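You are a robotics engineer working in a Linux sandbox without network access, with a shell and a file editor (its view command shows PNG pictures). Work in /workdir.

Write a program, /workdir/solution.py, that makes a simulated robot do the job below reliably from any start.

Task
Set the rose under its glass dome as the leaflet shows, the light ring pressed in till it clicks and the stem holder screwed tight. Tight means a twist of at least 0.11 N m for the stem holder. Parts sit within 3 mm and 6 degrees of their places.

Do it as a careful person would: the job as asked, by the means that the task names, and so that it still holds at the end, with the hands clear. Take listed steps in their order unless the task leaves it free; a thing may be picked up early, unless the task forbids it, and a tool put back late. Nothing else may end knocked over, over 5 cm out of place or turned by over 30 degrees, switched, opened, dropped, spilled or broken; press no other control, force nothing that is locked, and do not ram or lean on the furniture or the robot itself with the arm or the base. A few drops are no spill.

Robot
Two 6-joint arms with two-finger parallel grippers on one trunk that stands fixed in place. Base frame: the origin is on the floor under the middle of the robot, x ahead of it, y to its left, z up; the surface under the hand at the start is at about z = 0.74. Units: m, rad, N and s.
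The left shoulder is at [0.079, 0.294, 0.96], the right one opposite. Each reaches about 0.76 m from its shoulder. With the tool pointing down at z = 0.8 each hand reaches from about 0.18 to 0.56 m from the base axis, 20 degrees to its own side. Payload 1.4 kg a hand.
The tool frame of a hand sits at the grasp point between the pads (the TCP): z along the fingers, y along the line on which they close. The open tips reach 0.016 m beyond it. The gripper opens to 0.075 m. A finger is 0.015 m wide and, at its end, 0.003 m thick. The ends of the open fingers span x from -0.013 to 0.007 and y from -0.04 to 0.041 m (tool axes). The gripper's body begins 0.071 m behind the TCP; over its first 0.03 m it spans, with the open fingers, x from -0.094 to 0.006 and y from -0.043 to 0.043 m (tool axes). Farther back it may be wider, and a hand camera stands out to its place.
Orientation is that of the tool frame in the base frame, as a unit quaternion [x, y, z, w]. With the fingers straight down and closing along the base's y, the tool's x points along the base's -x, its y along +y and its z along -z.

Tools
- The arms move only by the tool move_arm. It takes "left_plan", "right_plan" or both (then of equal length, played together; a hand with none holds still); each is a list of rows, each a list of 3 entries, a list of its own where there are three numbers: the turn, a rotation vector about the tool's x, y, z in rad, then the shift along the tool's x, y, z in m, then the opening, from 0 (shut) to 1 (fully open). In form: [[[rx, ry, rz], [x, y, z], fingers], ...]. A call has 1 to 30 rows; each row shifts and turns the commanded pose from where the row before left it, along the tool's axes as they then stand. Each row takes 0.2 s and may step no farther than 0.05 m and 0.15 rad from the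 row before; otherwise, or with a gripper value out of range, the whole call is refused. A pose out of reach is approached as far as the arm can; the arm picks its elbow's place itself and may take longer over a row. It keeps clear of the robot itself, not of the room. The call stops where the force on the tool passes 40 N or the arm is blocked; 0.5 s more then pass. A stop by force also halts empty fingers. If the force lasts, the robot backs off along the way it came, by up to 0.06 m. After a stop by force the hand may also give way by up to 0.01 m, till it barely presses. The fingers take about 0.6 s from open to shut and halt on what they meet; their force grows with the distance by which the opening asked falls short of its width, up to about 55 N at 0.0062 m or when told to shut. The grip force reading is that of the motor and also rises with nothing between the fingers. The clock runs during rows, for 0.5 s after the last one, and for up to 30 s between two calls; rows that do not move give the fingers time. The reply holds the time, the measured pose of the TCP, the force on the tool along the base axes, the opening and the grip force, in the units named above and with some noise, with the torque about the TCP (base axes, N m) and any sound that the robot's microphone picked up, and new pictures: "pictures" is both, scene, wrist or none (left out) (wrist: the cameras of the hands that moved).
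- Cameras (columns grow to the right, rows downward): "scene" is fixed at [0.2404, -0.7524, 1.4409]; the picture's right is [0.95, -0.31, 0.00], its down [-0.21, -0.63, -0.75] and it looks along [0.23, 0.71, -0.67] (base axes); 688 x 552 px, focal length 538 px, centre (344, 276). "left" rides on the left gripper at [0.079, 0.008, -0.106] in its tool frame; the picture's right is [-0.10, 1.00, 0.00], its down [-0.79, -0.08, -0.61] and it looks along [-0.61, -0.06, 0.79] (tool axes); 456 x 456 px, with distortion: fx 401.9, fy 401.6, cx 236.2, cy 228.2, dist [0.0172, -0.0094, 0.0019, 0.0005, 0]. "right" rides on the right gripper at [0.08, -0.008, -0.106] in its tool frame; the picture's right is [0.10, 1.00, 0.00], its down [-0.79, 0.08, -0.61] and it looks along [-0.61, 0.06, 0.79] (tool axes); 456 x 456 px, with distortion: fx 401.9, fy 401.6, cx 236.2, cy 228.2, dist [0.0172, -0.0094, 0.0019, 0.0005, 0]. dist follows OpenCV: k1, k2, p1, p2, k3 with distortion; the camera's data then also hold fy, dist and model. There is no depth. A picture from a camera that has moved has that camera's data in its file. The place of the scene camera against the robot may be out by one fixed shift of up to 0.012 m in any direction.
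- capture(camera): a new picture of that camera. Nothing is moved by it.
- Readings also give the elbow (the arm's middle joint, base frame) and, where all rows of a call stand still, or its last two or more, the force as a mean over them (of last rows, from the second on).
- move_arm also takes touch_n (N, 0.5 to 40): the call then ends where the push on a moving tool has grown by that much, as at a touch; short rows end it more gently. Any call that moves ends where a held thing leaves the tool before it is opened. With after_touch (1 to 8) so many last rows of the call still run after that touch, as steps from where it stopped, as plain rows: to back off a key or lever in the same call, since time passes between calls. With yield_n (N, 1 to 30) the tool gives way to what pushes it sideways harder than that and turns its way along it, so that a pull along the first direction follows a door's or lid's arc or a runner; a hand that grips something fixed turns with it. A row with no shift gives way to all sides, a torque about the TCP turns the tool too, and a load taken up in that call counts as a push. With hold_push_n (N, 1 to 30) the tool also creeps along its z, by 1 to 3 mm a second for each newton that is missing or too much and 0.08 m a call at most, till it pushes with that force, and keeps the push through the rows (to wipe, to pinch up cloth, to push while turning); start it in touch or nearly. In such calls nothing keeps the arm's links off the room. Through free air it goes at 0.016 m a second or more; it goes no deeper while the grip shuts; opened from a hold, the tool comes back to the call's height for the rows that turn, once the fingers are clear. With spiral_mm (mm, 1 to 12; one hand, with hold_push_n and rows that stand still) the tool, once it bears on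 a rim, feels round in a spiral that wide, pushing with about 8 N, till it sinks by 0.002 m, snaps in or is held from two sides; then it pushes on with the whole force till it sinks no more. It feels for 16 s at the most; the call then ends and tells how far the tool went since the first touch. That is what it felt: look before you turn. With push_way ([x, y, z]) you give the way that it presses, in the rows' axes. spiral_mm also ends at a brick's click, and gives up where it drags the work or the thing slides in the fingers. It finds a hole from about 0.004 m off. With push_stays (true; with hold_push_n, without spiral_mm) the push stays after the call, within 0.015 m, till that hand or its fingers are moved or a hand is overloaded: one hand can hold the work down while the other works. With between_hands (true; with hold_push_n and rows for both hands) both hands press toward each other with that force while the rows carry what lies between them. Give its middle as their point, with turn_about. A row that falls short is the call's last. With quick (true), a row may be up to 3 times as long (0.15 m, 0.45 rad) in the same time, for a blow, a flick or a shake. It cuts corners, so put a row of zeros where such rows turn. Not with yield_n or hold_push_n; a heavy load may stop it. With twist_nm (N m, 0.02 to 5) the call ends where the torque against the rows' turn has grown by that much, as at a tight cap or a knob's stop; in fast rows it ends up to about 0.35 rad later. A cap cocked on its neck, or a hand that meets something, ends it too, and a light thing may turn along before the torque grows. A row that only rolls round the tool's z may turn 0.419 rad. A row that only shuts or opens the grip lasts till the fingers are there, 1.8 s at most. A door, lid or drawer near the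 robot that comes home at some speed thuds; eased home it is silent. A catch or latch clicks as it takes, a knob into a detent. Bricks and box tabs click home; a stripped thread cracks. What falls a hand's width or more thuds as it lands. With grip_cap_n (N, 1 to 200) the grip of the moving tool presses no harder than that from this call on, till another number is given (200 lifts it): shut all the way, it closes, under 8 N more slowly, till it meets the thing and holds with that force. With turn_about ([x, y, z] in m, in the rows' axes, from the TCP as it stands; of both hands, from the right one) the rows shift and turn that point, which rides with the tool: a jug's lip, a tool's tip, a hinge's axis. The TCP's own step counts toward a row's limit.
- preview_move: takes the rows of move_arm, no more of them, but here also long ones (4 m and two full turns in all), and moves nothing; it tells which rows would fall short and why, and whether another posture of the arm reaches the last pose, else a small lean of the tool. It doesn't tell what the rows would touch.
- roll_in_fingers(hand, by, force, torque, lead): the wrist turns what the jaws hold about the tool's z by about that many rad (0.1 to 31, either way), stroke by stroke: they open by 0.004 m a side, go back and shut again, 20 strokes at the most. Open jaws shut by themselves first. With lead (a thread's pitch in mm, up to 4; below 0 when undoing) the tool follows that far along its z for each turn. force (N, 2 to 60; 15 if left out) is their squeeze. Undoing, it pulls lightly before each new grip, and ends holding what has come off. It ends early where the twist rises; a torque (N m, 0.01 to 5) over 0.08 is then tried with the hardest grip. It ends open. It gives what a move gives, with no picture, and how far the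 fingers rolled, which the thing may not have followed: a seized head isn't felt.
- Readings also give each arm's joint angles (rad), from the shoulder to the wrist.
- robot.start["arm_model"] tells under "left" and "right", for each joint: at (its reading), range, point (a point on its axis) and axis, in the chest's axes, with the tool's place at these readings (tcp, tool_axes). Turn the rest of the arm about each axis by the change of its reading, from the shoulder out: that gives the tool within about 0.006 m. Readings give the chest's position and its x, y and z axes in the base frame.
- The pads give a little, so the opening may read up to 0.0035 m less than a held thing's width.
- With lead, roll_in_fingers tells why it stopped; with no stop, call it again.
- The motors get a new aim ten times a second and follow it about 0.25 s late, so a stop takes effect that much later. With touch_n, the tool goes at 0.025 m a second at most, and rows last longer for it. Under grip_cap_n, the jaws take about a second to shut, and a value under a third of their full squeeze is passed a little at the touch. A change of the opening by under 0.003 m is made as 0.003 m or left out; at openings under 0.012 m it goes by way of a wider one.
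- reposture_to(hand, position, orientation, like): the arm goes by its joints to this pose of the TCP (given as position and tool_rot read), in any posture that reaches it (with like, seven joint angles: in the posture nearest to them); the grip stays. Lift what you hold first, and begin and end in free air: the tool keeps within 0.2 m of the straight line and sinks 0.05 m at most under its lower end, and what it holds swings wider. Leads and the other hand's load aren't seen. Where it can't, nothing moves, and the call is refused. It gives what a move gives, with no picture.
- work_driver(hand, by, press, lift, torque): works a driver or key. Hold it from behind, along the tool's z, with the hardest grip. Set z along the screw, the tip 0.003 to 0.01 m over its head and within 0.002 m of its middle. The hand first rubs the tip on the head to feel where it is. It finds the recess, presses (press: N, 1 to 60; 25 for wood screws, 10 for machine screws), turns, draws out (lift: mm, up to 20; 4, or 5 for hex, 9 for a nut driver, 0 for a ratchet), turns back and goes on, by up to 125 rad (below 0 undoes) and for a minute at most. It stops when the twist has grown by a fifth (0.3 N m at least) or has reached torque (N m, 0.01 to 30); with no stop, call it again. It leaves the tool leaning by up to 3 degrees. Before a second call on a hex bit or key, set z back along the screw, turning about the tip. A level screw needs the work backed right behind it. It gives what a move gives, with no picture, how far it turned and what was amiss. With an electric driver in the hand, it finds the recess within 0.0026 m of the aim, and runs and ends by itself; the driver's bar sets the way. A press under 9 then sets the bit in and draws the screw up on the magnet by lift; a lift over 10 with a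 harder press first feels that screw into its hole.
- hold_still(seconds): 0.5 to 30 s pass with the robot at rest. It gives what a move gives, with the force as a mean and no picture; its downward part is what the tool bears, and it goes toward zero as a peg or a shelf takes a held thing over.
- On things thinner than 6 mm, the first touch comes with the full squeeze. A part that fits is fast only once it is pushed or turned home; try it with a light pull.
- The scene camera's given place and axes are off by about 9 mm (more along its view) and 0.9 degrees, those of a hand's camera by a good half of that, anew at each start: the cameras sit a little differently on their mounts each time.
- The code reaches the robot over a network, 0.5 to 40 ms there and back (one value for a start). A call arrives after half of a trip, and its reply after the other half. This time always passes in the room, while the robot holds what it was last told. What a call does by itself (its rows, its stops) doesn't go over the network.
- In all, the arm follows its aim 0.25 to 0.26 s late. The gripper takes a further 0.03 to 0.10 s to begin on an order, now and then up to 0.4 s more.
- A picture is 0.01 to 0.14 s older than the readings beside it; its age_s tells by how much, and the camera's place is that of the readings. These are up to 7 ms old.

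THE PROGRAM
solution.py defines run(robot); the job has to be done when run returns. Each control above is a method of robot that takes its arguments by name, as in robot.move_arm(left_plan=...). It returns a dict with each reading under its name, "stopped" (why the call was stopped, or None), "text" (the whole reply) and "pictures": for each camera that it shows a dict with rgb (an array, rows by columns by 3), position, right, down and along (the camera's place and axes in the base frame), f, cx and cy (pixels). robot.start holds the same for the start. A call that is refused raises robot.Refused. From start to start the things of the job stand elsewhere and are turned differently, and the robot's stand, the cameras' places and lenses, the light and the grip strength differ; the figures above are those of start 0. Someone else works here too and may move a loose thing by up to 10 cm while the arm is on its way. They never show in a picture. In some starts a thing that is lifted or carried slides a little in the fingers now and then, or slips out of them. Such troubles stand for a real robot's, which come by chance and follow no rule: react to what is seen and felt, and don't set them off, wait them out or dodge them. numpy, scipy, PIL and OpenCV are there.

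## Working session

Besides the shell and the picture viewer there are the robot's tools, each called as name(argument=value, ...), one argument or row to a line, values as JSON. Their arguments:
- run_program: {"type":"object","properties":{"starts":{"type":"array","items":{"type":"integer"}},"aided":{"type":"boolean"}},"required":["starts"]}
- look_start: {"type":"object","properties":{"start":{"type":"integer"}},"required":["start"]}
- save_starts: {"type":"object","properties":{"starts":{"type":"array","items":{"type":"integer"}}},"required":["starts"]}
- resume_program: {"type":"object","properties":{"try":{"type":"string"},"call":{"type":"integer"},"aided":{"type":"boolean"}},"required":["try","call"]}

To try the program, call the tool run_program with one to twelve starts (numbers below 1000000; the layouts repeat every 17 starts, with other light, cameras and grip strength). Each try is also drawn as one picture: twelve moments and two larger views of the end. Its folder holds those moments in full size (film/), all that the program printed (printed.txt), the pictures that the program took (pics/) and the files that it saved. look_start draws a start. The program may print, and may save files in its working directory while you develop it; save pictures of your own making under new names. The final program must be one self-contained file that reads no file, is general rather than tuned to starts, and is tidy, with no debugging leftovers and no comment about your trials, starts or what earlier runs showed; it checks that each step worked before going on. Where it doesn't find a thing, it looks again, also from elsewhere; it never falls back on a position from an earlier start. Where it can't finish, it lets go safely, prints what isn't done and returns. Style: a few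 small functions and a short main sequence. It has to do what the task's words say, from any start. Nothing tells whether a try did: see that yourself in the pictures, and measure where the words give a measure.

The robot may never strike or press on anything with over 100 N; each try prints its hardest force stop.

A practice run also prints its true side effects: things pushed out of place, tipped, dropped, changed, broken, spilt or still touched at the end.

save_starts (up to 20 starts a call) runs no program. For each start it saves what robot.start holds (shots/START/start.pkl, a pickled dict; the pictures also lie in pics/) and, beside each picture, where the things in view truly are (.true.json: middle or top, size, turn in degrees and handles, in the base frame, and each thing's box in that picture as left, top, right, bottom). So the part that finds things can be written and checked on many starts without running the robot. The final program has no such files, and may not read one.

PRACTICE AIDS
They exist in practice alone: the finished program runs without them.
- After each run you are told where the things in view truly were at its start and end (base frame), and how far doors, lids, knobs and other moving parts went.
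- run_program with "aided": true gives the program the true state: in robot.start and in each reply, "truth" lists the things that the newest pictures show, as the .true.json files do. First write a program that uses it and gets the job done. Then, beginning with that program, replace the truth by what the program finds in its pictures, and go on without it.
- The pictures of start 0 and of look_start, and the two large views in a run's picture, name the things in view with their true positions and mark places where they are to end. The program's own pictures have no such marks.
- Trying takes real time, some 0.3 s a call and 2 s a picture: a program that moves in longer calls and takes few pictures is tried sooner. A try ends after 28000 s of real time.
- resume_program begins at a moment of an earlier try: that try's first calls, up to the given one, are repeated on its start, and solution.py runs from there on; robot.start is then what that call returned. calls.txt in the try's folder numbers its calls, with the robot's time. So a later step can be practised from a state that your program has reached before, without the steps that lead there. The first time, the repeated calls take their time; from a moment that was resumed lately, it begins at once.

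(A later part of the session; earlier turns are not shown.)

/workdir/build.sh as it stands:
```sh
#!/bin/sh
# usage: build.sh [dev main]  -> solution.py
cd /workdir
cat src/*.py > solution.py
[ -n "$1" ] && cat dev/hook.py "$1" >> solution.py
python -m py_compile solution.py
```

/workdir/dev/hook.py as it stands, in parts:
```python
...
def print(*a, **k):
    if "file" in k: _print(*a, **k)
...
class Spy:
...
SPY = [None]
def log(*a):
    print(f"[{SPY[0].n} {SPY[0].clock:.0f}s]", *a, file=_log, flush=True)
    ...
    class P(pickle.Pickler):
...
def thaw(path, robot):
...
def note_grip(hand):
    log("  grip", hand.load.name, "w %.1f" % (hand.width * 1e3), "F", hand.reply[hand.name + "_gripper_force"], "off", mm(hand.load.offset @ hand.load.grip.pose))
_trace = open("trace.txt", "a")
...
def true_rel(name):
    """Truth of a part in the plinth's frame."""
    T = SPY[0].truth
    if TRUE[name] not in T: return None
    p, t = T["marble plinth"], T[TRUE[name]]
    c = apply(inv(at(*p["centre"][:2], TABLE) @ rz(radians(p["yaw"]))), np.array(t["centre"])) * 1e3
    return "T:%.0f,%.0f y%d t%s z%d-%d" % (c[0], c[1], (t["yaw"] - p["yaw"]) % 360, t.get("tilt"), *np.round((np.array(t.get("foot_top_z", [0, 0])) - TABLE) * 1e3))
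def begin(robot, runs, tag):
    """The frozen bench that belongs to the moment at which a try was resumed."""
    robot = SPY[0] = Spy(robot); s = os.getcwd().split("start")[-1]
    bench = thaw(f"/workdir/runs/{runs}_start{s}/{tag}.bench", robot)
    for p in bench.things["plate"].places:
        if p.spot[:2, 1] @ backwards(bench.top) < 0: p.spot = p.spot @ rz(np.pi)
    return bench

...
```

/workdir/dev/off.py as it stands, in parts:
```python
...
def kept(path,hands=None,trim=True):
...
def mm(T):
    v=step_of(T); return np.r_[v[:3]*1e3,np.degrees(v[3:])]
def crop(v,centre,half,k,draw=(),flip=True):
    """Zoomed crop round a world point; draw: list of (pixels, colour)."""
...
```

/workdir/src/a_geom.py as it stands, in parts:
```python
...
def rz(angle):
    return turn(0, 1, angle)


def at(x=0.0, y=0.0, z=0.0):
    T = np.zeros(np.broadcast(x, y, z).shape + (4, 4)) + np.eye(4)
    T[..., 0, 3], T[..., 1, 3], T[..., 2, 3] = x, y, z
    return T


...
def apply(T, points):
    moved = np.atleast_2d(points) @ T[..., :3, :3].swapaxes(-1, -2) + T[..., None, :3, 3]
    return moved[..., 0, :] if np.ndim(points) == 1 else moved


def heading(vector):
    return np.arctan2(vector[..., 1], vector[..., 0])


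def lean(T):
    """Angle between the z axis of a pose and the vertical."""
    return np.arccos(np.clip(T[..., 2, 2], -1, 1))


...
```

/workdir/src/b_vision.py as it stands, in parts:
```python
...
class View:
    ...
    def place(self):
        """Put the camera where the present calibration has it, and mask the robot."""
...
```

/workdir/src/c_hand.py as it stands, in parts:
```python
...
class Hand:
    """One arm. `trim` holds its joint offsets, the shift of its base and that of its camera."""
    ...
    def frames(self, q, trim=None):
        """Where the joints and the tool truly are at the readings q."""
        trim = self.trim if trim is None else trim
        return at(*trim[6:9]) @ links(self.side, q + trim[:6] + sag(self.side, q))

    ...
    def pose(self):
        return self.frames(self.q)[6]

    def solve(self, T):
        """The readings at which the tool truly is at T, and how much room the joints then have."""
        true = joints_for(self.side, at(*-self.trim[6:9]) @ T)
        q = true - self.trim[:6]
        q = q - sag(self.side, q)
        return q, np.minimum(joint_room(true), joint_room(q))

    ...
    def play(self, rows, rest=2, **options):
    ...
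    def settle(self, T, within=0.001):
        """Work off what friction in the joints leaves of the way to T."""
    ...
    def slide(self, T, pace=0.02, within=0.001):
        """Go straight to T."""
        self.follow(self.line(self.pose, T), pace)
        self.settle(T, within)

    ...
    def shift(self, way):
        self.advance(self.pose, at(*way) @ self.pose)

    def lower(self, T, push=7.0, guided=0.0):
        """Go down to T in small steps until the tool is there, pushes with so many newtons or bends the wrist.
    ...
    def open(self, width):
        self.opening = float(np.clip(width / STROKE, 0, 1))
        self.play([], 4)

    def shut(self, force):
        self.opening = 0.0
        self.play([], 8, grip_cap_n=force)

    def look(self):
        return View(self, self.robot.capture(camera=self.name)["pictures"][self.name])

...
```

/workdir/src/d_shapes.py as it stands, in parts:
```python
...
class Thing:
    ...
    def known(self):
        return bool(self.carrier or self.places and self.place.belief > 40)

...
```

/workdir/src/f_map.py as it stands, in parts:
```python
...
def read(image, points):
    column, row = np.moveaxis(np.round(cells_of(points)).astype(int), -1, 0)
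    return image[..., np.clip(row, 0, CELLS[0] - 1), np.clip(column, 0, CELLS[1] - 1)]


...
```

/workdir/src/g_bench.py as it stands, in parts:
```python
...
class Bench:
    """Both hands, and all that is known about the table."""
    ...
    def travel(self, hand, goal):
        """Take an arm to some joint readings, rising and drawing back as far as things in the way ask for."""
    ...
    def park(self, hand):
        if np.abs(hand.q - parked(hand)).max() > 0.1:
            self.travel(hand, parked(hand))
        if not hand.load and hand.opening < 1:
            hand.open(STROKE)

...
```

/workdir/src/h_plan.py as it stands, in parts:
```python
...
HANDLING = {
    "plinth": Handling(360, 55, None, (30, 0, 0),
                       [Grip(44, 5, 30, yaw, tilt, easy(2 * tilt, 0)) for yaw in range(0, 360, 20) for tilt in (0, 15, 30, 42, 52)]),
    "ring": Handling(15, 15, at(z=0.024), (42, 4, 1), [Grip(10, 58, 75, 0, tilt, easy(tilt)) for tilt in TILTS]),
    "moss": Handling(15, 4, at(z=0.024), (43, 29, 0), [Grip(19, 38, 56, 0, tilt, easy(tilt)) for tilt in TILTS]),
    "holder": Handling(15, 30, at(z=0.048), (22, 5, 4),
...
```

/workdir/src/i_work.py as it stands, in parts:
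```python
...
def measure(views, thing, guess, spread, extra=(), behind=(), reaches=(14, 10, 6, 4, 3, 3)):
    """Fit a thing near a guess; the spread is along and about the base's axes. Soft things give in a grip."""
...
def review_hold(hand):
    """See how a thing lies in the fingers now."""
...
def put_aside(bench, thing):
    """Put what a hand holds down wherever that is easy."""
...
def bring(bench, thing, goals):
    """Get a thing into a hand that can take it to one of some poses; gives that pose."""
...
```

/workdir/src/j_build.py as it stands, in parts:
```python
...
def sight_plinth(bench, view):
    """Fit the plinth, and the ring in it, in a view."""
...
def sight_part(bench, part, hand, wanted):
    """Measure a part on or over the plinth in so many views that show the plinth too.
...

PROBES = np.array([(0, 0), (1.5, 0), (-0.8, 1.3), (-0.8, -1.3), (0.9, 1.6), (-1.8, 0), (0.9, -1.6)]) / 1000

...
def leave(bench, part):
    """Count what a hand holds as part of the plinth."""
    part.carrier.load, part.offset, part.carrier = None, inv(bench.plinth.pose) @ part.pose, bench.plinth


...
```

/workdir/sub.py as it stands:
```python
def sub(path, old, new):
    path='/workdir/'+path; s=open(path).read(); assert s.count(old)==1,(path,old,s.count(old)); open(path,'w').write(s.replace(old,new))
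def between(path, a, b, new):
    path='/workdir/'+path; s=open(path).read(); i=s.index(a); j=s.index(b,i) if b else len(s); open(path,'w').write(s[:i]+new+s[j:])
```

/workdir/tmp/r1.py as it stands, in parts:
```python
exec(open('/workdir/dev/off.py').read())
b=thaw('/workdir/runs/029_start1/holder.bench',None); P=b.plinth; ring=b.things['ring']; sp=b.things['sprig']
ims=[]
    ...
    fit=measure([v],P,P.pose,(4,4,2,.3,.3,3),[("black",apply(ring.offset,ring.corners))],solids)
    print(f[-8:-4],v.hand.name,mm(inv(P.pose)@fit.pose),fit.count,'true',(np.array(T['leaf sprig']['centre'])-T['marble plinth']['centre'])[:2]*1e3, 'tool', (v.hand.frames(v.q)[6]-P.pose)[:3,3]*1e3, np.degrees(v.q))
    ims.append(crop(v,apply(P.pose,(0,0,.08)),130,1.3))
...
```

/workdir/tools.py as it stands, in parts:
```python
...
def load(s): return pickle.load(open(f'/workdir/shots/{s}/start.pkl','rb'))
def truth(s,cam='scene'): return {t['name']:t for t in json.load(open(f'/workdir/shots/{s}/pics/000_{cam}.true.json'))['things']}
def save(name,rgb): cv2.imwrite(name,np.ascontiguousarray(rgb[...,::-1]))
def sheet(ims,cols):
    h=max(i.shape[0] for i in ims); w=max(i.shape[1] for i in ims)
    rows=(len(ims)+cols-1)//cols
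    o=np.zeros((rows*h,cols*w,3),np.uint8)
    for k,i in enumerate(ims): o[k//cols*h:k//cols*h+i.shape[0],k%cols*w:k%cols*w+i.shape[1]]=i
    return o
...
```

```bash
cd /workdir; tail -3 runs/032_start1/log.txt; cat > tmp/r2.py <<'E'
exec(open('/workdir/dev/off.py').read())
b=thaw('/workdir/runs/029_start1/holder.bench',None); P=b.plinth; ring=b.things['ring']; ho=b.things['holder']
rows=pickle.load(open('/workdir/runs/032_start1/rows.pkl','rb')); out=[]
solids=[s for t in b.known() if t.carrier is P and t is not ring for s in t.solids()]
for tag,n,aim,q,F,M in rows:
    v=kept(f'/workdir/runs/032_start1/v{n:04d}.pkl')
    fit=measure([v],P,P.pose,(4,4,2,.3,.3,3),[("black",apply(ring.offset,ring.corners))],solids)
    fr=v.hand.frames(v.q); tool=fr[6][:3,3]
    tau=[fr[j][:3,a]@(M+np.cross(tool-fr[j][:3,3],F)) for j,a in enumerate((2,1,1,1,0,2))]
    R=rz(-q[0])[:3,:3]; d=R@(fit.pose-P.pose)[:3,3]*1e3
    out.append((tag,np.degrees(aim),np.degrees(v.q),np.array(tau),d,mm(fit.pose@inv(P.pose))[3:]))
pickle.dump(out,open('tmp/r2.pkl','wb'))
a0,q0,d0=out[0][1],out[0][2],out[0][4]
for tag,a,q,tau,d,r in out[1:]:
    print(tag,'%5.2f %5.2f %5.2f'%(a[tag]-a0[tag],q[tag]-q0[tag],tau[tag]),'%4.1f %4.1f %4.1f'%tuple(d-d0),end=' | ' )
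    if out.index((tag,a,q,tau,d,r))%4==0 if False else False: pass
E
python tmp/r2.py | sed 's/| /\n/g' | paste - - - | tr -s ' '
```

```text
0 0.07 -0.01 0.10 0.0 -0.0 -0.0 	0 0.14 0.08 -0.28 -0.3 0.4 0.0 	0 0.21 0.08 -0.07 -0.3 0.4 0.1 
0 0.28 0.21 0.01 -0.2 1.3 0.0 	0 0.35 0.09 0.07 0.1 1.2 0.2 	0 0.42 0.21 0.18 0.1 2.0 0.2 
0 0.49 0.29 -0.16 -0.1 2.3 -0.0 	0 0.56 0.31 0.28 -0.2 2.3 0.1 	0 0.63 0.40 -0.35 0.1 2.3 -0.2 
0 0.70 0.41 0.28 0.2 2.3 -0.1 	0 0.63 0.43 -0.29 -0.0 2.3 -0.2 	0 0.56 0.44 0.47 0.0 2.4 -0.2 
0 0.49 0.35 0.26 0.1 1.7 -0.0 	0 0.42 0.32 0.16 -0.1 1.4 0.1 	0 0.35 0.26 0.12 -0.0 0.9 0.2 
0 0.28 0.30 0.13 -0.2 0.8 0.1 	0 0.21 0.17 0.19 -0.2 -0.1 -0.0 	0 0.14 0.13 0.29 0.0 -0.2 -0.1 
0 0.07 0.18 -0.40 -0.1 0.2 -0.1 	0 0.00 0.08 -0.59 -0.2 -0.5 0.1 	0 -0.07 0.07 -0.04 -0.1 -0.5 0.2 
0 -0.14 -0.09 0.00 -0.3 -0.4 0.3 	0 -0.21 -0.15 0.01 -0.0 -0.3 0.3 	0 -0.28 -0.40 0.12 0.1 -0.9 0.6 
0 -0.35 -0.66 0.10 0.0 -0.0 0.6 	0 -0.42 -0.67 0.18 0.0 -0.1 0.5 	0 -0.49 -0.75 -0.05 0.2 -0.2 0.5 
0 -0.56 -0.77 0.02 0.3 0.2 0.5 	0 -0.63 -0.80 -0.07 0.3 -0.0 0.6 	0 -0.70 -0.78 -0.17 0.2 -0.3 0.7 
0 -0.63 -0.78 0.41 0.3 -0.3 0.7 	0 -0.56 -0.71 -0.45 0.1 0.3 0.8 	0 -0.49 -0.60 -0.03 0.4 1.0 0.5 
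0 -0.42 -0.60 -0.17 0.4 1.0 0.6 	0 -0.35 -0.50 -0.37 0.2 1.7 0.4 	0 -0.28 -0.50 0.33 -0.1 1.5 0.1 
0 -0.21 -0.40 0.15 -0.1 1.8 0.3 	0 -0.14 -0.28 0.26 0.1 1.8 0.4 	0 -0.07 -0.09 -0.05 -0.2 2.1 0.2 
0 0.00 -0.09 0.30 -0.1 2.0 0.1 	4 0.30 0.28 -0.00 -0.0 1.4 0.3 	4 0.60 0.30 -0.04 -0.1 2.1 0.1 
4 0.90 0.52 -0.16 -0.2 2.3 -0.0 	4 1.20 1.00 0.09 -0.2 1.9 0.1 	4 1.50 1.49 -0.06 -0.4 1.8 0.1 
4 1.20 1.50 -0.04 0.0 1.2 0.4 	4 0.90 1.36 -0.04 0.1 1.3 0.5 	4 0.60 1.29 0.01 0.2 1.3 0.4 
4 0.30 1.20 -0.05 -0.1 0.4 0.4 	4 -0.00 0.92 0.08 0.3 0.7 0.7 	4 -0.30 0.94 -0.00 0.3 0.3 0.6 
4 -0.60 0.49 -0.12 0.3 0.1 0.7 	4 -0.90 0.02 0.04 0.3 0.0 0.9 	4 -1.20 -0.07 -0.07 0.2 -0.1 0.8 
4 -1.50 -0.35 0.10 0.4 -0.1 1.0 	4 -1.20 -0.34 0.12 0.4 -0.2 1.0 	4 -0.90 -0.17 -0.03 0.4 0.3 0.5 
4 -0.60 -0.17 -0.06 -0.1 1.3 0.3 	4 -0.30 -0.16 0.06 -0.0 0.7 0.2 	4 -0.00 -0.12 -0.07 -0.1 2.1 0.4 
5 0.40 0.33 0.00 0.1 1.3 0.5 	5 0.80 0.70 -0.07 0.3 1.6 0.4 	5 1.20 0.76 -0.02 -0.0 1.8 0.1 
5 1.60 1.34 0.03 0.1 1.1 0.6 	5 1.20 1.44 0.04 0.2 1.4 0.5 	5 0.80 1.32 0.04 -0.2 0.9 -0.0 
5 0.40 1.18 0.01 0.0 0.6 0.2 	5 0.00 1.19 0.04 -0.1 0.9 0.1 	5 -0.40 0.64 0.04 -0.1 0.9 0.1 
5 -0.80 0.11 -0.01 -0.0 0.7 0.3 	5 -1.20 -0.00 -0.00 0.0 1.3 0.2 	5 -1.60 -0.56 0.06 0.2 0.2 0.3 
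5 -1.20 -0.55 0.05 0.2 0.1 0.4 	5 -0.80 -0.47 0.05 0.3 0.5 0.7 	5 -0.40 -0.49 -0.02 0.4 0.6 0.8 
5 0.00 0.06 -0.03 0.6 0.4 0.7 	1 0.12 0.06 -0.27 0.6 0.7 0.9 	1 0.24 0.18 -0.14 0.5 1.3 0.4 
1 0.36 0.19 0.11 -0.1 1.5 0.0 	1 0.48 0.18 0.07 -0.1 1.7 -0.0 	1 0.36 0.15 -0.65 -0.2 1.7 -0.0 
1 0.24 0.16 -0.80 -0.0 1.7 0.1 	1 0.12 0.30 0.53 -0.4 1.5 0.0 	1 0.00 0.40 0.36 -0.4 1.6 0.1 
1 -0.12 0.26 0.11 0.1 0.2 0.4 	1 -0.24 0.26 -0.42 0.0 1.4 0.5 	1 -0.36 0.26 0.52 0.1 0.8 0.7 
1 -0.48 -0.10 -0.43 0.1 0.3 0.8 	1 -0.36 -0.10 0.09 0.3 0.4 0.8 	1 -0.24 -0.20 -0.10 0.3 0.7 1.0 
1 -0.12 -0.17 0.41 0.5 0.1 0.6 	1 0.00 0.09 0.10 -0.5 0.3 0.1 	3 0.30 0.11 -0.30 -0.1 0.2 0.3 
3 0.60 0.29 0.33 -0.1 0.6 0.3 	3 0.90 0.46 -0.27 -0.1 0.7 0.5 	3 1.20 0.97 0.46 -0.5 0.7 -0.0 
3 0.90 0.99 -0.31 0.1 1.4 0.2 	3 0.60 0.89 -0.18 0.2 1.4 0.4 	3 0.30 0.66 0.47 0.3 1.0 -0.2 
3 0.00 0.83 0.34 0.0 0.5 0.2 	3 -0.30 0.01 -0.11 0.4 1.2 0.5 	3 -0.60 -0.06 0.42 0.4 1.1 0.4 
3 -0.90 -0.48 0.06 0.0 0.6 0.3 	3 -1.20 -0.70 0.42 0.1 0.9 0.0 	3 -0.90 -0.87 -0.17 -0.1 0.9 0.2 
3 -0.60 -1.07 0.42 0.1 0.5 0.2 	3 -0.30 -0.86 0.02 -0.1 0.5 0.0 	3 0.00 -0.71 -0.34 0.1 0.8 0.5 
```

```bash
cd /workdir
python - <<'E'
from sub import *
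sub('src/j_build.py','''PROBES = ''','''def line_up(bench, hand, above):
    """Work off the play of the joints, which the readings miss, for as long as the hand's camera sees the plinth.

    `above` is the tool's pose as seen from the plinth.
    """
    for _ in range(10):
        seen = sight_plinth(bench, hand.look())
        if seen is None:
            return
        bench.plinth.place.spot = seen
        miss = (seen @ above - hand.pose)[:3, 3]
        log("line", miss * 1e3)
        if norm(miss * (1, 1, 0.4)) < 0.0006:
            return
        hand.shift(0.8 * miss)


PROBES = ''')
E
cat > dev/exp13.py <<'E'


def run(robot):
    bench = begin(robot, "029", "holder"); part = bench.things["sprig"]; handling = HANDLING["sprig"]
    def find(thing):
        if not thing.known: raise RuntimeError("lost")
    Bench.find = lambda self, thing: find(thing)
    def state(tag):
        log(tag, "w %.1f" % (hand.width * 1e3), "F", hand.reply[hand.name + "_gripper_force"], "rel", rel(), "fz", hand.force[2])
    try:
        for off in [(0, 0), (0, 0), (0, 1), (1, 0), (-1, 0), (0, -1), (1.5, 1), (-2, 0), (0, 2)]:
            goal = inv(bench.plinth.pose) @ bring(bench, part, bench.plinth.pose[None] @ handling.seat)
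            hand = part.carrier
            above = lambda height: at(z=height) @ bench.plinth.pose @ goal @ inv(part.offset)
            bench.park(hand.other)
            bench.travel(hand, hand.solve(above(handling.lift))[0]); review_hold(hand); hand.slide(above(handling.lift), within=0.002)
            F = rz(heading(hand.pose[:3, 1]) - np.pi / 2)
            rel = lambda: (F.T @ (hand.pose - above(0)))[:3, 3] * 1e3
            log("TRIAL", off, np.degrees(np.pi - lean(part.grip.pose)).round())
            D = at(*(F[:2, :2] @ off) / 1000)
            for height in (0.038, 0.028):
                hand.lower(above(height)); hand.play([]); sight_part(bench, part, hand, 2)
                log("miss", mm(inv(bench.plinth.pose @ goal) @ part.pose), true_rel(part.name))
                hand.settle(above(height), 0.002)
            hand.lower(D @ above(0.025))
            line_up(bench, hand, inv(bench.plinth.pose) @ D @ above(0.025)); log("seen", true_rel(part.name), rel())
            with suppress(Trouble): hand.open(part.grip.opening)
            hand.look(); log("RESULT", true_rel(part.name))
            if SPY[0].truth["leaf sprig"]["centre"][2] > 0.808:
                hand.lower(above(0.017), 4); hand.look(); log("lowered", true_rel(part.name), rel())
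                with suppress(Trouble): hand.shut(9)
                state("squeezed"); hand.look(); log("seen", true_rel(part.name))
                if hand.width > 0.0145:
                    hand.slide(above(0.05), within=0.003); put_aside(bench, part); log("ASIDE", true_rel(part.name)); continue
            leave(bench, part); part.offset = goal
            hand.open(part.grip.opening); hand.slide(at(z=0.03) @ hand.pose, within=0.004)
            sight_part(bench, part, hand, 2)
            bring(bench, part, bench.plinth.pose[None] @ handling.seat); put_aside(bench, part)
    except Exception: log(traceback.format_exc()[-400:])
E
./build.sh dev/exp13.py
```

```text
(no output)
```

resume_program(
  try="029_start1",
  call=656,
  aided=true,
)

```text
start 1: the program ran to its end; ended at 1047 s after 86 calls; force stops 0; side effects: none; picture: runs/033_start1/film.png
truly, at the start (base frame, m): marble plinth middle [0.369, -0.117, 0.767], turned 165.0 degrees; moss cushion middle [0.549, -0.124, 0.752], turned -170.0 degrees; leaf sprig middle [0.574, -0.048, 0.747], turned -25.0 degrees; rose head middle [0.622, -0.276, 0.761], turned 80.0 degrees; glass dome middle [0.509, -0.284, 0.822], turned -85.0 degrees; name plate middle [0.514, -0.418, 0.765], turned -91.0 degrees; light ring middle [0.351, 0.072, 0.746], turned 137.0 degrees; stem holder middle [0.447, 0.038, 0.751], turned -113.0 degrees; rose block middle [0.4, -0.245, 0.755], turned -90.0 degrees; plate block middle [0.514, -0.418, 0.75], turned -91.0 degrees; onion head middle [0.505, -0.55, 0.77], turned -90.0 degrees; copper boiler middle [0.39, -0.595, 0.786], turned -90.0 degrees
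truly, at the end (base frame, m): marble plinth middle [0.395, -0.068, 0.767], turned -121.0 degrees; moss cushion middle [0.395, -0.068, 0.776], turned -153.0 degrees; leaf sprig middle [0.344, 0.133, 0.747], turned -4.0 degrees; rose head middle [0.622, -0.276, 0.761], turned 80.0 degrees; glass dome middle [0.509, -0.284, 0.822], turned -85.0 degrees; name plate middle [0.514, -0.418, 0.765], turned -91.0 degrees; light ring middle [0.395, -0.068, 0.771], turned 120.0 degrees; stem holder middle [0.395, -0.068, 0.805], turned -28.0 degrees; rose block middle [0.4, -0.245, 0.755], turned -90.0 degrees
```

```bash
cd /workdir; ./r 033_start1 0 3000 130 | grep -av " v[0-9]* [lr] \|plan\|grip" | awk '/ line /{printf "(%s %s %s) ",$3,$4,$5; next}{print}' | head -100; tail -3 runs/033_start1/log.txt
```

```text
689  TRIAL 0 0 35.0
695  miss -1 1.6 42.6 -0.5 0.1 0.2 T:2-2 y178 t0 z101-117
709  miss -0.5 -0.4 27 -0.8 -0.4 -0.6 T:11 y178 t0 z86-101
(1.42 0.57 -0.3) (1.68 1.03 1.08) (0.01 0.03 0.65) 722  seen T:-1-1 y178 t1 z83-99 0.11 0.01 24.34
724  RESULT T:-13 y185 t30 z67-101
731  lowered T:-13 y185 t30 z67-101 0.48 0.2 17.4
732  squeezed w 17.9 F 11.1 rel 4.81 -1.46 19.28 fz 0.1
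733  seen T:20 y150 t24 z62-106
742  advance
    raise Trouble(self.reply["stopped"] or f"out of the {self.name} arm's reach")
<run_path>.Trouble: stopped in row 1 (right hand): the held thing left the tool; the commanded pose is now the measured one
```

```bash
cd /workdir && cat > tmp/r1.py <<'E'
exec(open('/workdir/dev/off.py').read())
b=thaw('/workdir/runs/029_start1/holder.bench',None); P=b.plinth
ims=[]
for n in sys.argv[2:]:
    v=kept(f'/workdir/runs/{sys.argv[1]}/v{int(n):04d}.pkl'); T=v.truth
    print(n,(np.array(T['leaf sprig']['centre'])-T['marble plinth']['centre'])*1e3, T['leaf sprig'])
    ims.append(crop(v,apply(P.pose,(0,0,.085)),75 if v.hand.name=='right' else 50,2.2 if v.hand.name=='right' else 3.3))
save('/workdir/tmp/a.png',sheet(ims,3))
E
ls runs/033_start1/v07*; python tmp/r1.py 033_start1 707 709 722 724 731 733 | cut -c1-60
```

```text
runs/033_start1/v0707.pkl
runs/033_start1/v0709.pkl
runs/033_start1/v0718.pkl
runs/033_start1/v0720.pkl
runs/033_start1/v0722.pkl
runs/033_start1/v0724.pkl
runs/033_start1/v0731.pkl
runs/033_start1/v0733.pkl
runs/033_start1/v0740.pkl
707 [ 0. -1. 67.] {'name': 'leaf sprig', 'centre': [0.395, -
709 [ 0. -1. 67.] {'name': 'leaf sprig', 'centre': [0.395, -
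722 [ 0.  1. 64.] {'name': 'leaf sprig', 'centre': [0.395, -
724 [ 3. -1. 57.] {'name': 'leaf sprig', 'centre': [0.398, -
731 [ 3. -1. 57.] {'name': 'leaf sprig', 'centre': [0.398, -
733 [-1. -2. 57.] {'name': 'leaf sprig', 'centre': [0.394, -
```

View /workdir/tmp/a.png

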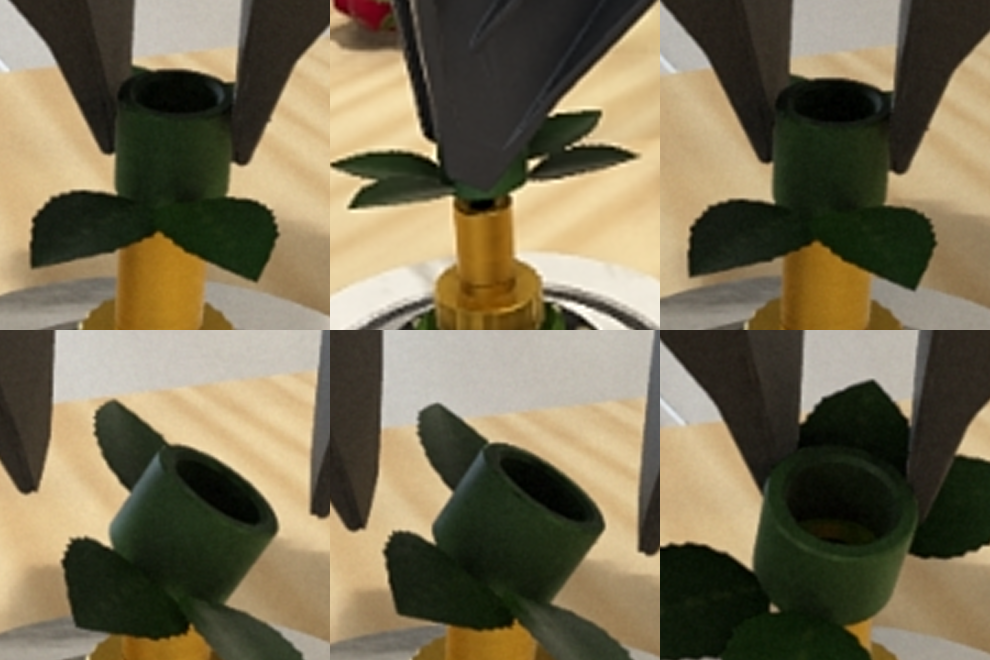

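```bash
cd /workdir
cat > dev/exp13.py <<'E'


def run(robot):
    bench = begin(robot, "029", "holder"); part = bench.things["sprig"]; handling = HANDLING["sprig"]; handling.force = 1
    def find(thing):
        if not thing.known: raise RuntimeError("lost")
    Bench.find = lambda self, thing: find(thing)
    shut, first = Hand.shut, [1]
    def test(self, force):
        if first:
            first.clear()
            for cap in (1, 2, 3, 1, 2, 3, 1, 2):
                try: self.opening = 0.0; self.play([], 8, grip_cap_n=cap)
                except Trouble as e: log("x", str(e)[:60])
                w = self.width; self.play([], 5)
                log("cap", cap, "w %.1f %.1f" % (w * 1e3, self.width * 1e3), self.reply[self.name + "_gripper_force"]); self.open(0.03)
        shut(self, force)
    Hand.shut = test
    def state(tag):
        log(tag, "w %.1f" % (hand.width * 1e3), "F", hand.reply[hand.name + "_gripper_force"], "rel", rel(), "fz", hand.force[2])
    try:
        for off in [(0, 0), (0, 0), (0, 0.7), (1, 0), (-1, 0), (0, -0.7), (0, 1.5), (-2.2, 0), (0, -2)]:
            goal = inv(bench.plinth.pose) @ bring(bench, part, bench.plinth.pose[None] @ handling.seat)
            hand = part.carrier
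            above = lambda height: at(z=height) @ bench.plinth.pose @ goal @ inv(part.offset)
            bench.park(hand.other)
            bench.travel(hand, hand.solve(above(handling.lift))[0]); review_hold(hand); hand.slide(above(handling.lift), within=0.002)
            F = rz(heading(hand.pose[:3, 1]) - np.pi / 2)
            rel = lambda: (F.T @ (hand.pose - above(0)))[:3, 3] * 1e3
            log("TRIAL", off, np.degrees(np.pi - lean(part.grip.pose)).round(), hand.width)
            D = at(*(F[:2, :2] @ off) / 1000)
            for height in (0.033,):
                hand.lower(above(height)); hand.play([]); sight_part(bench, part, hand, 2)
                log("miss", mm(inv(bench.plinth.pose @ goal) @ part.pose), true_rel(part.name))
                hand.settle(above(height), 0.002)
            hand.lower(D @ above(0.025))
            line_up(bench, hand, inv(bench.plinth.pose) @ D @ above(0.025)); log("seen", true_rel(part.name), rel())
            hand.lower(D @ above(0.018), 4, 1); state("down")
            before = part.offset; review_hold(hand); moved = mm(inv(before) @ part.offset); log("moved", moved, true_rel(part.name))
            if SPY[0].truth["leaf sprig"]["centre"][2] > 0.8275 or SPY[0].truth["leaf sprig"]["tilt"] > 6:
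                hand.slide(above(0.04), within=0.003); hand.look(); log("lifted", true_rel(part.name)); put_aside(bench, part); log("ASIDE", true_rel(part.name)); continue
            hand.lower(above(0), 4, 1); state("seat")
            leave(bench, part); part.offset = goal
            hand.open(part.grip.opening); hand.slide(at(z=0.03) @ hand.pose, within=0.004)
            sight_part(bench, part, hand, 2); log("RESULT", true_rel(part.name))
            handling.force = 6; bring(bench, part, bench.plinth.pose[None] @ handling.seat); put_aside(bench, part); handling.force = 1
    except Exception: log(traceback.format_exc()[-400:])
E
./build.sh dev/exp13.py
```

```text
(no output)
```

resume_program(
  try="029_start1",
  call=656,
  aided=true,
)

```text
start 1: the program ran to its end; ended at 1029 s after 48 calls; force stops 0; side effects: none; picture: runs/034_start1/film.png
truly, at the start (base frame, m): marble plinth middle [0.369, -0.117, 0.767], turned 165.0 degrees; moss cushion middle [0.549, -0.124, 0.752], turned -170.0 degrees; leaf sprig middle [0.574, -0.048, 0.747], turned -25.0 degrees; rose head middle [0.622, -0.276, 0.761], turned 80.0 degrees; glass dome middle [0.509, -0.284, 0.822], turned -85.0 degrees; name plate middle [0.514, -0.418, 0.765], turned -91.0 degrees; light ring middle [0.351, 0.072, 0.746], turned 137.0 degrees; stem holder middle [0.447, 0.038, 0.751], turned -113.0 degrees; rose block middle [0.4, -0.245, 0.755], turned -90.0 degrees; plate block middle [0.514, -0.418, 0.75], turned -91.0 degrees; onion head middle [0.505, -0.55, 0.77], turned -90.0 degrees; copper boiler middle [0.39, -0.595, 0.786], turned -90.0 degrees
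truly, at the end (base frame, m): marble plinth middle [0.395, -0.068, 0.767], turned -121.0 degrees; moss cushion middle [0.395, -0.068, 0.776], turned -153.0 degrees; leaf sprig middle [0.579, -0.047, 0.747], turned -19.0 degrees; rose head middle [0.622, -0.276, 0.761], turned 80.0 degrees; glass dome middle [0.509, -0.284, 0.822], turned -85.0 degrees; name plate middle [0.514, -0.418, 0.765], turned -91.0 degrees; light ring middle [0.395, -0.068, 0.771], turned 120.0 degrees; stem holder middle [0.395, -0.068, 0.805], turned -25.0 degrees; rose block middle [0.4, -0.245, 0.755], turned -90.0 degrees; leaflet middle [0.814, -0.212, 0.873], turned -92.0 degrees; ribbon reel middle [0.88, 0.105, 0.754], turned -90.0 degrees; plate block middle [0.514, -0.418, 0.75], turned -91.0 degrees
```

```bash
cd /workdir; ./r 034_start1 0 3000 130 | grep -av " v[0-9]* [lr] [ps][lp][ir][ni][tg]h*:\| part\|plan" | awk '/ line /{printf "(%s %s %s) ",$3,$4,$5; next}{print}' | head -100; tail -3 runs/034_start1/log.txt
```

```text
680  cap 1 w 19.9 19.9 1.1
683  cap 2 w 16.8 17.2 6.7
686  cap 3 w 17.5 17.5 6.7
689  cap 1 w 20.7 20.7 0.6
692  cap 2 w 19.9 19.9 1.3
695  cap 3 w 17.2 17.2 6.7
698  cap 1 w 20.3 20.3 1.2
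701  cap 2 w 16.8 17.2 6.5
703  grip sprig w 20.3 F 0.4 off 2.5 0 -1.3 0.3 0.6 -0.4
704  ollow
    raise Trouble(self.reply["stopped"] or f"out of the {self.name} arm's reach")
<run_path>.Trouble: stopped in row 4 (right hand): the held thing left the tool; the commanded pose is now the measured one
```

```bash
cd /workdir
cat > dev/exp13.py <<'E'


def run(robot):
    bench = begin(robot, "029", "holder"); part = bench.things["sprig"]; handling = HANDLING["sprig"]
    def find(thing):
        if not thing.known: raise RuntimeError("lost")
    Bench.find = lambda self, thing: find(thing)
    def state(tag):
        log(tag, "w %.1f" % (hand.width * 1e3), "rel", rel().round(1), "f", (F[:3, :3].T @ hand.force).round(1))
    try:
        for kind in "SPSPSPSP":
            goal = inv(bench.plinth.pose) @ bring(bench, part, bench.plinth.pose[None] @ handling.seat)
            hand = part.carrier
            above = lambda height: at(z=height) @ bench.plinth.pose @ goal @ inv(part.offset)
            bench.park(hand.other)
            bench.travel(hand, hand.solve(above(handling.lift))[0]); review_hold(hand); hand.slide(above(handling.lift), within=0.002)
            F = rz(heading(hand.pose[:3, 1]) - np.pi / 2)
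            rel = lambda: (F.T @ (hand.pose - above(0)))[:3, 3] * 1e3
            log("TRIAL", kind, np.degrees(np.pi - lean(part.grip.pose)).round(), hand.width)
            hand.lower(above(0.033)); hand.play([]); sight_part(bench, part, hand, 2)
            log("miss", mm(inv(bench.plinth.pose @ goal) @ part.pose), true_rel(part.name))
            hand.settle(above(0.033), 0.002)
            on = lambda: hand.width > 0.0198 or rel()[2] < 18
            if kind == "P":
                for off in [(0, 0), (0, 0.5), (0, -0.5), (1, 0), (-1, 0), (0, 1), (0, -1), (0, 0)]:
                    D = at(*(F[:2, :2] @ off) / 1000)
                    hand.lower(D @ above(0.025))
                    line_up(bench, hand, inv(bench.plinth.pose) @ D @ above(0.025))
                    hand.lower(D @ above(0.017), 3, 1); state(f"peck {off}")
                    if on(): break
                    hand.slide(D @ above(0.029), within=0.002)
            else:
                hand.lower(above(0.025)); hand.lower(above(0.017), 3); state("touch")
                for side, x in ((1, 0), (-1, 0), (1, 1), (-1, -1), (1, 0)):
                    for _ in range(14):
                        if on() or side * rel()[1] > 3: break
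                        hand.shift(F[:3, :3] @ (0.4 * (x - rel()[0]), 0.8 * side, 0) / 1000); state("  sweep")
            hand.look(); log("seen", true_rel(part.name))
            if not on():
                hand.slide(above(0.04), within=0.003); put_aside(bench, part); log("ASIDE", true_rel(part.name)); continue
            hand.lower(above(0), 4, 1); state("seat")
            leave(bench, part); part.offset = goal
            hand.open(part.grip.opening); hand.slide(at(z=0.03) @ hand.pose, within=0.004)
            sight_part(bench, part, hand, 2); log("RESULT", true_rel(part.name))
            bring(bench, part, bench.plinth.pose[None] @ handling.seat); put_aside(bench, part)
    except Exception: log(traceback.format_exc()[-400:])
E
./build.sh dev/exp13.py
```

```text
(no output)
```

resume_program(
  try="029_start1",
  call=656,
  aided=true,
)

```text
start 1: the program ran to its end; ended at 2150 s after 1297 calls; force stops 0; side effects: none; picture: runs/035_start1/film.png
truly, at the start (base frame, m): marble plinth middle [0.369, -0.117, 0.767], turned 165.0 degrees; moss cushion middle [0.549, -0.124, 0.752], turned -170.0 degrees; leaf sprig middle [0.574, -0.048, 0.747], turned -25.0 degrees; rose head middle [0.622, -0.276, 0.761], turned 80.0 degrees; glass dome middle [0.509, -0.284, 0.822], turned -85.0 degrees; name plate middle [0.514, -0.418, 0.765], turned -91.0 degrees; light ring middle [0.351, 0.072, 0.746], turned 137.0 degrees; stem holder middle [0.447, 0.038, 0.751], turned -113.0 degrees; rose block middle [0.4, -0.245, 0.755], turned -90.0 degrees; plate block middle [0.514, -0.418, 0.75], turned -91.0 degrees; onion head middle [0.505, -0.55, 0.77], turned -90.0 degrees; copper boiler middle [0.39, -0.595, 0.786],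 turned -90.0 degrees
truly, at the end (base frame, m): marble plinth middle [0.395, -0.068, 0.767], turned -121.0 degrees; moss cushion middle [0.395, -0.067, 0.776], turned -153.0 degrees; leaf sprig middle [0.379, -0.42, 0.747], turned -2.0 degrees; rose head middle [0.622, -0.276, 0.761], turned 80.0 degrees; glass dome middle [0.509, -0.284, 0.822], turned -85.0 degrees; name plate middle [0.514, -0.418, 0.765], turned -91.0 degrees; light ring middle [0.395, -0.068, 0.771], turned 120.0 degrees; stem holder middle [0.395, -0.068, 0.805], turned -25.0 degrees; plate block middle [0.514, -0.418, 0.75], turned -91.0 degrees; copper boiler middle [0.39, -0.595, 0.786], turned -90.0 degrees; rose block middle [0.4, -0.245, 0.755], turned -90.0 degrees; onion head middle [0.505, -0.55, 0.77], turned -90.0 degrees; petal column middle [0.5, -0.65, 0.768], turned -90.0 degrees; stove sleeve middle [0.37, -0.715, 0.762], turned -90.0 degrees; slate base middle [0.495, -0.845, 0.754], turned -90.0 degrees
```

```bash
cd /workdir; ./r 035_start1 0 3000 130 | grep -av " v[0-9]* [lr] \|plan\|grip" | awk '/ line /{printf "(%s %s) ",$3,$4; next} / sweep /{printf "[%s %s %s %s|%s %s] ",$4,$6,$7,$8,$11,$12; next}{print}' | head -100; tail -3 runs/035_start1/log.txt
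```

```text
681  TRIAL S 35.0 0.0164
692  miss -1.9 0.4 39.1 -0.3 0 -0 T:3-1 y178 t0 z98-113
703  touch w 16.4 rel 0.3 0.1 22.8 f -2.9 0 8
[16.4 0.6 0.1 22.9|0.3 7.1] [16.4 0.9 0.8 22.8|-0.2 6.7] [16.4 0.9 0.9 22.8|0.3 6] [16.4 1.1 1 22.9|-0.5 5.5] [16.4 1.6 1.4 22.8|-2.2 5.8] [16.4 1.8 1.7 22.8|-2.2 6.8] [16.4 1.8 1.7 22.9|-1.1 5.7] [16.8 1.8 1.9 23.1|-2.1 3.7] [16.8 1.9 1.9 23.1|-3 3.5] [16.8 1.8 2.6 22.9|-2.3 2.4] [16.4 1.2 3.2 23.3|-3.2 1.4] [16.4 0.6 3.1 23.4|-2.1 1.2] [16.4 0.3 2.6 23.2|-0.5 1.1] [16.4 -0.2 1.8 23.1|-0.4 1.7] [16.4 -0.5 1.1 23.2|0.2 0.6] [16.4 -1.1 1.2 23.1|-0.3 0.2] [16.4 -1.8 0.8 23|1.2 0.9] [16.4 -2.2 1.1 23.1|1.1 -0.6] [16.4 -2.5 0.7 23.1|2.3 1] [16.4 -1 0.1 23|1.1 2.3] [16.4 -0.4 -0.4 23|1.2 1.5] [16.4 -0.6 -0.6 22.7|1.9 4.2] [16.4 0.2 -0.7 22.5|2.5 5.2] [16.4 0.2 -0.8 22.6|0.4 4.4] [16.4 0.4 -1.2 22.5|1.8 3.8] [16.8 1.3 -1.5 22.4|2 4.6] [16.4 1.4 -1.1 22.5|0.4 4.8] [16.4 1.7 0.2 22.9|0.2 2.5] [16.4 1.4 -0.2 22.8|-0.2 5.6] [16.4 1.6 0 23.1|-1.2 2.4] [16.4 1.6 0.7 23|-0.8 4.3] [16.4 1.7 0.9 22.8|-0.7 5.1] [16.4 1.9 0.8 23|-2.3 3.1] [16.4 1.8 1.2 22.9|-1.6 3.5] [16.4 1.9 1.3 22.9|-1.1 2.6] [16.4 1.8 1.3 22.9|-2.3 2.8] [16.8 1.7 2.3 23.2|-1.9 2.9] [16.8 1.7 2.8 23.3|-1.7 0.5] [16.4 1.5 3 23.1|-2.2 0.7] [16.4 0.3 2.7 23.4|-1.7 1.1] [16.4 -0.2 1.6 23.3|-0.8 1.3] [16.4 -0.2 1.6 23.3|-1 0.9] [16.4 -0.9 1.4 23.2|-1.5 0.4] [16.4 -1.1 1 23.2|0.3 0.8] [16.4 -1.2 0.8 23|0.7 1] [16.4 -1.6 0.7 23|0.4 0.8] [16.4 -2.6 0.8 23|1.1 0.5] [16.4 -2.9 0.5 23|1.7 1.4] [16.4 -2.1 -0.4 22.8|1.3 3.6] [16.4 -2.4 -0.9 23|0.4 1.3] [16.4 -2.2 -1.9 22.9|1.3 3.6] [16.4 -1.8 -2.7 22.8|2.2 1] [16.4 -1.6 -2.9 22.5|2.2 3.8] [16.4 -0.8 -3 22.8|1.6 2.4] [16.4 -0.5 -2.5 22.9|1.4 1.9] [16.4 -0.5 -1.9 22.9|0.2 2.3] [16.4 -0 -1.5 22.9|-0.6 2] [16.4 0.1 -1 22.9|-0.7 5.7] [16.4 0.1 -1 23|-1.5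 3.9] [16.8 0.3 -0.2 23.3|-2 3] [16.8 0.7 0 23.2|-1 4] [16.4 0.9 0.2 22.9|-0.8 5] [16.8 1.1 0.6 23|-1.9 5.6] [16.8 1 1.3 23.1|-2.2 4.3] [16.8 1.4 2 23.3|-2.4 2.8] [16.8 1 2.5 23.4|-3.4 2.3] [16.4 1 3.4 23|-1.5 2] 771  seen T:1-1 y178 t1 z82-97
797  ASIDE T:-164-141 y180 t0 z0-15
829  TRIAL P 25.0 0.0172
839  miss -1.4 -0 32.7 -0.1 -0.5 -0.5 T:1-0 y179 t0 z91-107
(-0.29 0.82) (-0.28 0.98) (0.27 0.88) (0.21 -0.21) 861  peck 0 0 w 17.2 rel 0.1 0.5 22.1 f -0.7 1.3 3.6
(1.05 -1.46) (0.82 -0.94) (0.06 -0.02) 881  peck 0 0.5 w 17.2 rel 1.9 -0.3 21.2 f -0.1 0.3 4.5
(1.02 0.66) (-0.61 -0.46) (-0.64 -0.49) (-0.61 -0.42) (-0.12 0.09) 904  peck 0 -0.5 w 17.2 rel -0.3 0.1 20.2 f -1.7 -0 6.1
(0.12 1.06) (-0.91 0.45) (-1.08 0.32) (-0.95 0.28) (-0.66 0.13) (0.09 0.19) 933  peck 1 0 w 17.2 rel 2 0 18.8 f 0 1.3 4.3
(0.98 -1.64) (0.78 -1.16) (0.3 0.36) (-0.3 0.77) (-3.71 -1.55) (1.14 1.39) (-1.53 -0.07) (-1.47 0) (1.45 1.23) (0.72 0.74) 971  peck -1 0 w 17.2 rel -0.5 0.1 19.3 f -2.3 -0.3 4.7
(1.12 0.16) (1.13 0.23) (0.02 -0.32) 989  peck 0 1 w 17.2 rel 0.7 1.9 19.1 f -2.6 0.8 7.9
(0.53 0.05) 1007  peck 0 -1 w 17.2 rel 1.4 -1.1 19.3 f -2.4 0.1 7.8
(-0.62 0.27) (-0.8 0.15) (0.42 1.14) (0.86 -0.03) (0.31 -0.54) (-1.11 -1.53) (-0.88 -1.23) (1.36 0.33) (0.75 -0.18) (0.73 -0.14) 1045  peck 0 0 w 17.2 rel -1.4 -0.7 18.4 f -3.5 1.1 6.5
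1049  seen T:1-1 y170 t3 z90-108
1075  ASIDE T:-164-139 y176 t0 z0-15
1101  TRIAL S 25.0 0.0172
1110  miss 0.5 -0.6 34.7 0.1 0.2 0.1 T:-31 y179 t1 z93-109
1127  touch w 20.3 rel 1 -0.1 15.9 f 1.5 -0.3 1.3
1128  seen T:-2-1 y174 t18 z66-104
1131  seat w 20.7 rel 1 0.2 13.9 f -1.5 -0.8 7.6
1136  RESULT T:1-1 y176 t0 z59-74
1212  TRIAL P 15.0 0.0164
1220  miss -0.1 -1.8 34.2 0.2 -0.9 0 T:0-2 y179 t1 z93-109
(0.24 0.75) (0.03 0.55) 1233  peck 0 0 w 16.4 rel -0.6 -0.5 22.8 f 0.6 0 7.1
(0.17 1.38) (-0.52 0.83) (-1.51 -1.34) (0.41 0.13) (0.31 -0) 1254  peck 0 0.5 w 16.4 rel 0.2 0.5 21.8 f -1.6 -0 6.5
(-0.09 -2) (0.2 -1.02) (-0.31 0.09) 1273  peck 0 -0.5 w 16.4 rel -0.5 -0.8 22.1 f 0.1 -1 6.8
(-1.37 0.08) (1.02 2.05) (-0.59 0.8) (-3 -0.95) (-0.12 0.38) (0.54 -0.54) (0.62 -0.61) (0.77 -0.43) (0.88 -0.32) (0.8 -0.42) 1309  peck 1 0 w 16.4 rel 1 0.3 21.4 f 1.2 0.5 8
(0.29 0.4) (-0.28 0.03) 1330  peck -1 0 w 20.3 rel -0.6 -0.1 16.9 f 0.1 -0.9 0.5
1331  seen T:1-1 y178 t0 z76-92
1341  seat w 20.3 rel 0.3 -0 0.2 f -0.1 -0.1 2.1
1346  RESULT T:00 y177 t0 z59-74
1414  TRIAL S 15.0 0.0168
1426  miss -1.1 0.2 35.3 0.2 0.2 -0 T:00 y179 t1 z94-110
1437  touch w 16.8 rel -0.3 0.5 21.5 f -1.6 -0.8 5.8
[16.8 -0.3 1.3 21.5|0.5 6.9] [16.8 -0.3 1.1 21.3|-0.4 3.2] [16.8 -0.2 1.4 21.2|-0.8 3.4] [16.8 -0.2 1.6 21.1|-1.5 3.6] [16.8 -0 1.8 21.3|-2.2 5.4] [16.8 -0 2 21.3|-1.4 3.7] [16.8 -0 2 21.1|-1.9 4.9] [16.8 -0 2.2 21.1|-1.4 6.6] [16.8 0 2.4 20.8|-1.6 6.3] [16.8 0.3 2.7 20.6|-3.4 6.3] [16.8 0.4 3 20.5|-2.4 3.5] [16.8 0.3 2.8 20.5|-2.5 4.3] [16.8 0.4 2.7 20.4|-2.4 4.8] [16.8 0.5 2.2 20.5|-0.4 3.4] [16.8 0.4 1.4 20.7|-1.9 3.7] [16.8 0.4 0.8 20.6|-0.6 3.6] [16.8 0.6 1 20.7|-1.3 3.4] [16.8 0.6 0.4 20.8|0 2.7] [16.8 0.5 0.5 20.7|-0.3 3.1] [16.8 0.3 -0.1 20.6|-0.5 5.1] [16.8 0.2 -0.4 20.5|-0.5 6.4] [16.8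 0.2 -0.6 20.3|0.2 6.1] [16.8 0.3 -0.9 20.4|0.8 3.6] [16.8 0.3 -1.1 20.8|-0.3 5] [16.8 0.3 -1.4 20.8|0.9 2.9] [16.8 0.2 -1.4 20.6|0.8 4.2] [16.8 0.4 -0.6 20.5|0.4 4.8] [16.8 0.4 -0.6 20.4|0.6 3.9] [16.8 0.5 0.6 20.2|0.5 3.4] [16.8 0.5 1.2 20.2|-1.1 2.9] [16.8 0.6 1.2 20.2|-1.1 3.9] [16.8 0.6 1.5 20.3|-1.4 5.7] [16.8 0.7 1.9 20.4|-1.8 4.8] [16.8 0.6 1.9 20.3|-1.6 2] [16.8 0.7 2.3 20.5|-2.5 0.8] [16.8 0.8 2.4 20.4|-1.5 3] [16.8 0.8 2.7 20.2|-1.3 2.9] [16.8 1 2.8 20.3|-0.6 0.6] [16.8 0.9 3 20.2|-2.2 1.9] [16.8 0.9 2.5 20.4|-1.9 4.8] [16.8 1 2.3 20.2|-2.3 4.4] [16.8 1 2 20|-1.6 5.6] [20.3 0.8 2.8 17.5|-0.7 -0.4] 1481  seen T:1-1 y176 t1 z77-94
1494  seat w 20.3 rel 0.8 2.8 -0.2 f -1.1 -0.8 1.1
1499  RESULT T:-0-1 y176 t0 z59-74
1572  TRIAL P 15.0 0.0168
1584  miss 0.2 -1.2 34 0.2 -0.2 0.2 T:1-2 y179 t0 z93-108
(1.18 1.11) (1.09 1.12) (-2.38 -1.47) (-0.75 -0.35) (0.83 0.88) (0.84 0.95) (-1.74 -1.1) (-1.42 -0.96) (1.3 1.16) (1.02 1.01) 1618  peck 0 0 w 20.3 rel -0.4 1.4 17.4 f 0.9 -0.2 1.1
1619  seen T:-0-1 y179 t0 z77-92
1631  seat w 20.3 rel 0.5 0.6 -0.3 f 0.5 -0 1.2
1636  RESULT T:-1-1 y179 t0 z59-74
1709  TRIAL S 15.0 0.0168
1721  miss 1.4 -1.4 35.5 0 -0.5 0.5 T:2-2 y179 t1 z94-110
1734  touch w 16.8 rel -0.4 0.1 21.9 f -1.1 -0.1 6.1
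[16.8 -0.3 0.5 21.6|0.8 6.4] [16.8 -0.1 1.2 21.4|0.8 6.9] [16.8 0 1.5 21.5|0.9 6] [16.8 0.2 2.1 21.6|-0.5 6.6] [16.8 0.2 2.6 21.5|-1.1 4.5] [16.8 0.3 2.5 21.5|0.4 6.6] [16.8 0.4 3 20.9|-1.9 6.3] [16.8 0.6 3.3 20.8|-2.1 6.1] [16.8 0.6 3.1 20.7|-1.2 5.3] [16.8 0.5 2.1 20.2|-0.3 6.1] [16.8 0.5 2.1 19.9|-0.1 6.4] [16.8 0.4 1.2 19.6|-0.4 7.4] [16.8 0.4 0.6 19.6|-0.6 7] [16.8 0.5 0.6 19.2|0.3 4.8] [16.8 0.3 0.5 19|0.2 6.7] [16.8 0.3 0.5 19|-0.3 6] [16.8 0.2 0.3 19.1|-0.2 6.7] [16.8 0.4 0.3 19.1|-0.2 3.8] [16.8 0.3 -0.4 18.9|1.5 1.6] [16.8 0.4 -0.7 19|0.8 0.9] [16.8 0.2 -1.3 19|1.1 3.3] [16.8 0.2 -1.7 18.8|1.2 1] [16.8 0.3 -1.6 18.9|1.3 1] [16.8 0.3 -1.6 18.9|0.9 1.4] [16.8 0.4 -0.6 18.6|0.5 1.7] [16.8 0.6 -0.4 18.7|0.5 0.2] [16.8 0.9 0.6 18.9|-0.8 0] [16.8 0.9 0.9 18.8|0.5 2.2] [16.8 1 1.2 18.9|0.2 3.5] [16.8 0.8 1.2 19|-1.4 1.8] [16.8 0.8 1.5 18.9|-1 4.2] [16.8 1.3 2 18.8|-1.9 0] [16.8 1.3 2.1 18.8|-1.1 0.2] [16.8 1.3 2.4 18.9|-1.5 0.4] [16.8 1.3 2.5 18.6|-1.9 4.2] [16.8 1.3 2.7 18.8|-2.7 4.5] [16.8 1.1 2.5 18.4|-3.1 5.9] [16.8 1 1.8 18.5|-0.9 4.3] [18.3 0.3 1.3 17.9|-0.3 1.6] 1774  seen T:1-1 y178 t2 z80-97
1786  seat w 20.3 rel 0.9 2.2 -0.1 f 0.5 -1.2 0.7
1791  RESULT T:-0-1 y178 t0 z59-74
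1860  TRIAL P 15.0 0.0168
1871  miss 0.2 -1.8 33.4 -0.4 -0.9 0.5 T:0-2 y179 t1 z92-108
(-0.3 0.46) (-0.33 0.47) (0.03 0.49) 1894  peck 0 0 w 20.3 rel 2 0.4 15.1 f -1.3 1.1 0.1
1895  seen T:-1-1 y179 t9 z70-98
1905  seat w 20.3 rel 1 -0.1 0.3 f 0.8 -0.2 0.9
1910  RESULT T:00 y180 t0 z59-74
[1933 2126s]   grip sprig w 20.3 F 13.1 off [ 0.2  0.  -0.7  0.2  0.1  0.1]
[1934 2128s] plan sprig right 66 15.0 [ 0.39 -0.07] True
[1938 2136s]   v1938 r sprig in hand: [-2.1  0.6 -1.6 -0.   0.  -3.7] n=160 s=0.94 w=0.73
```

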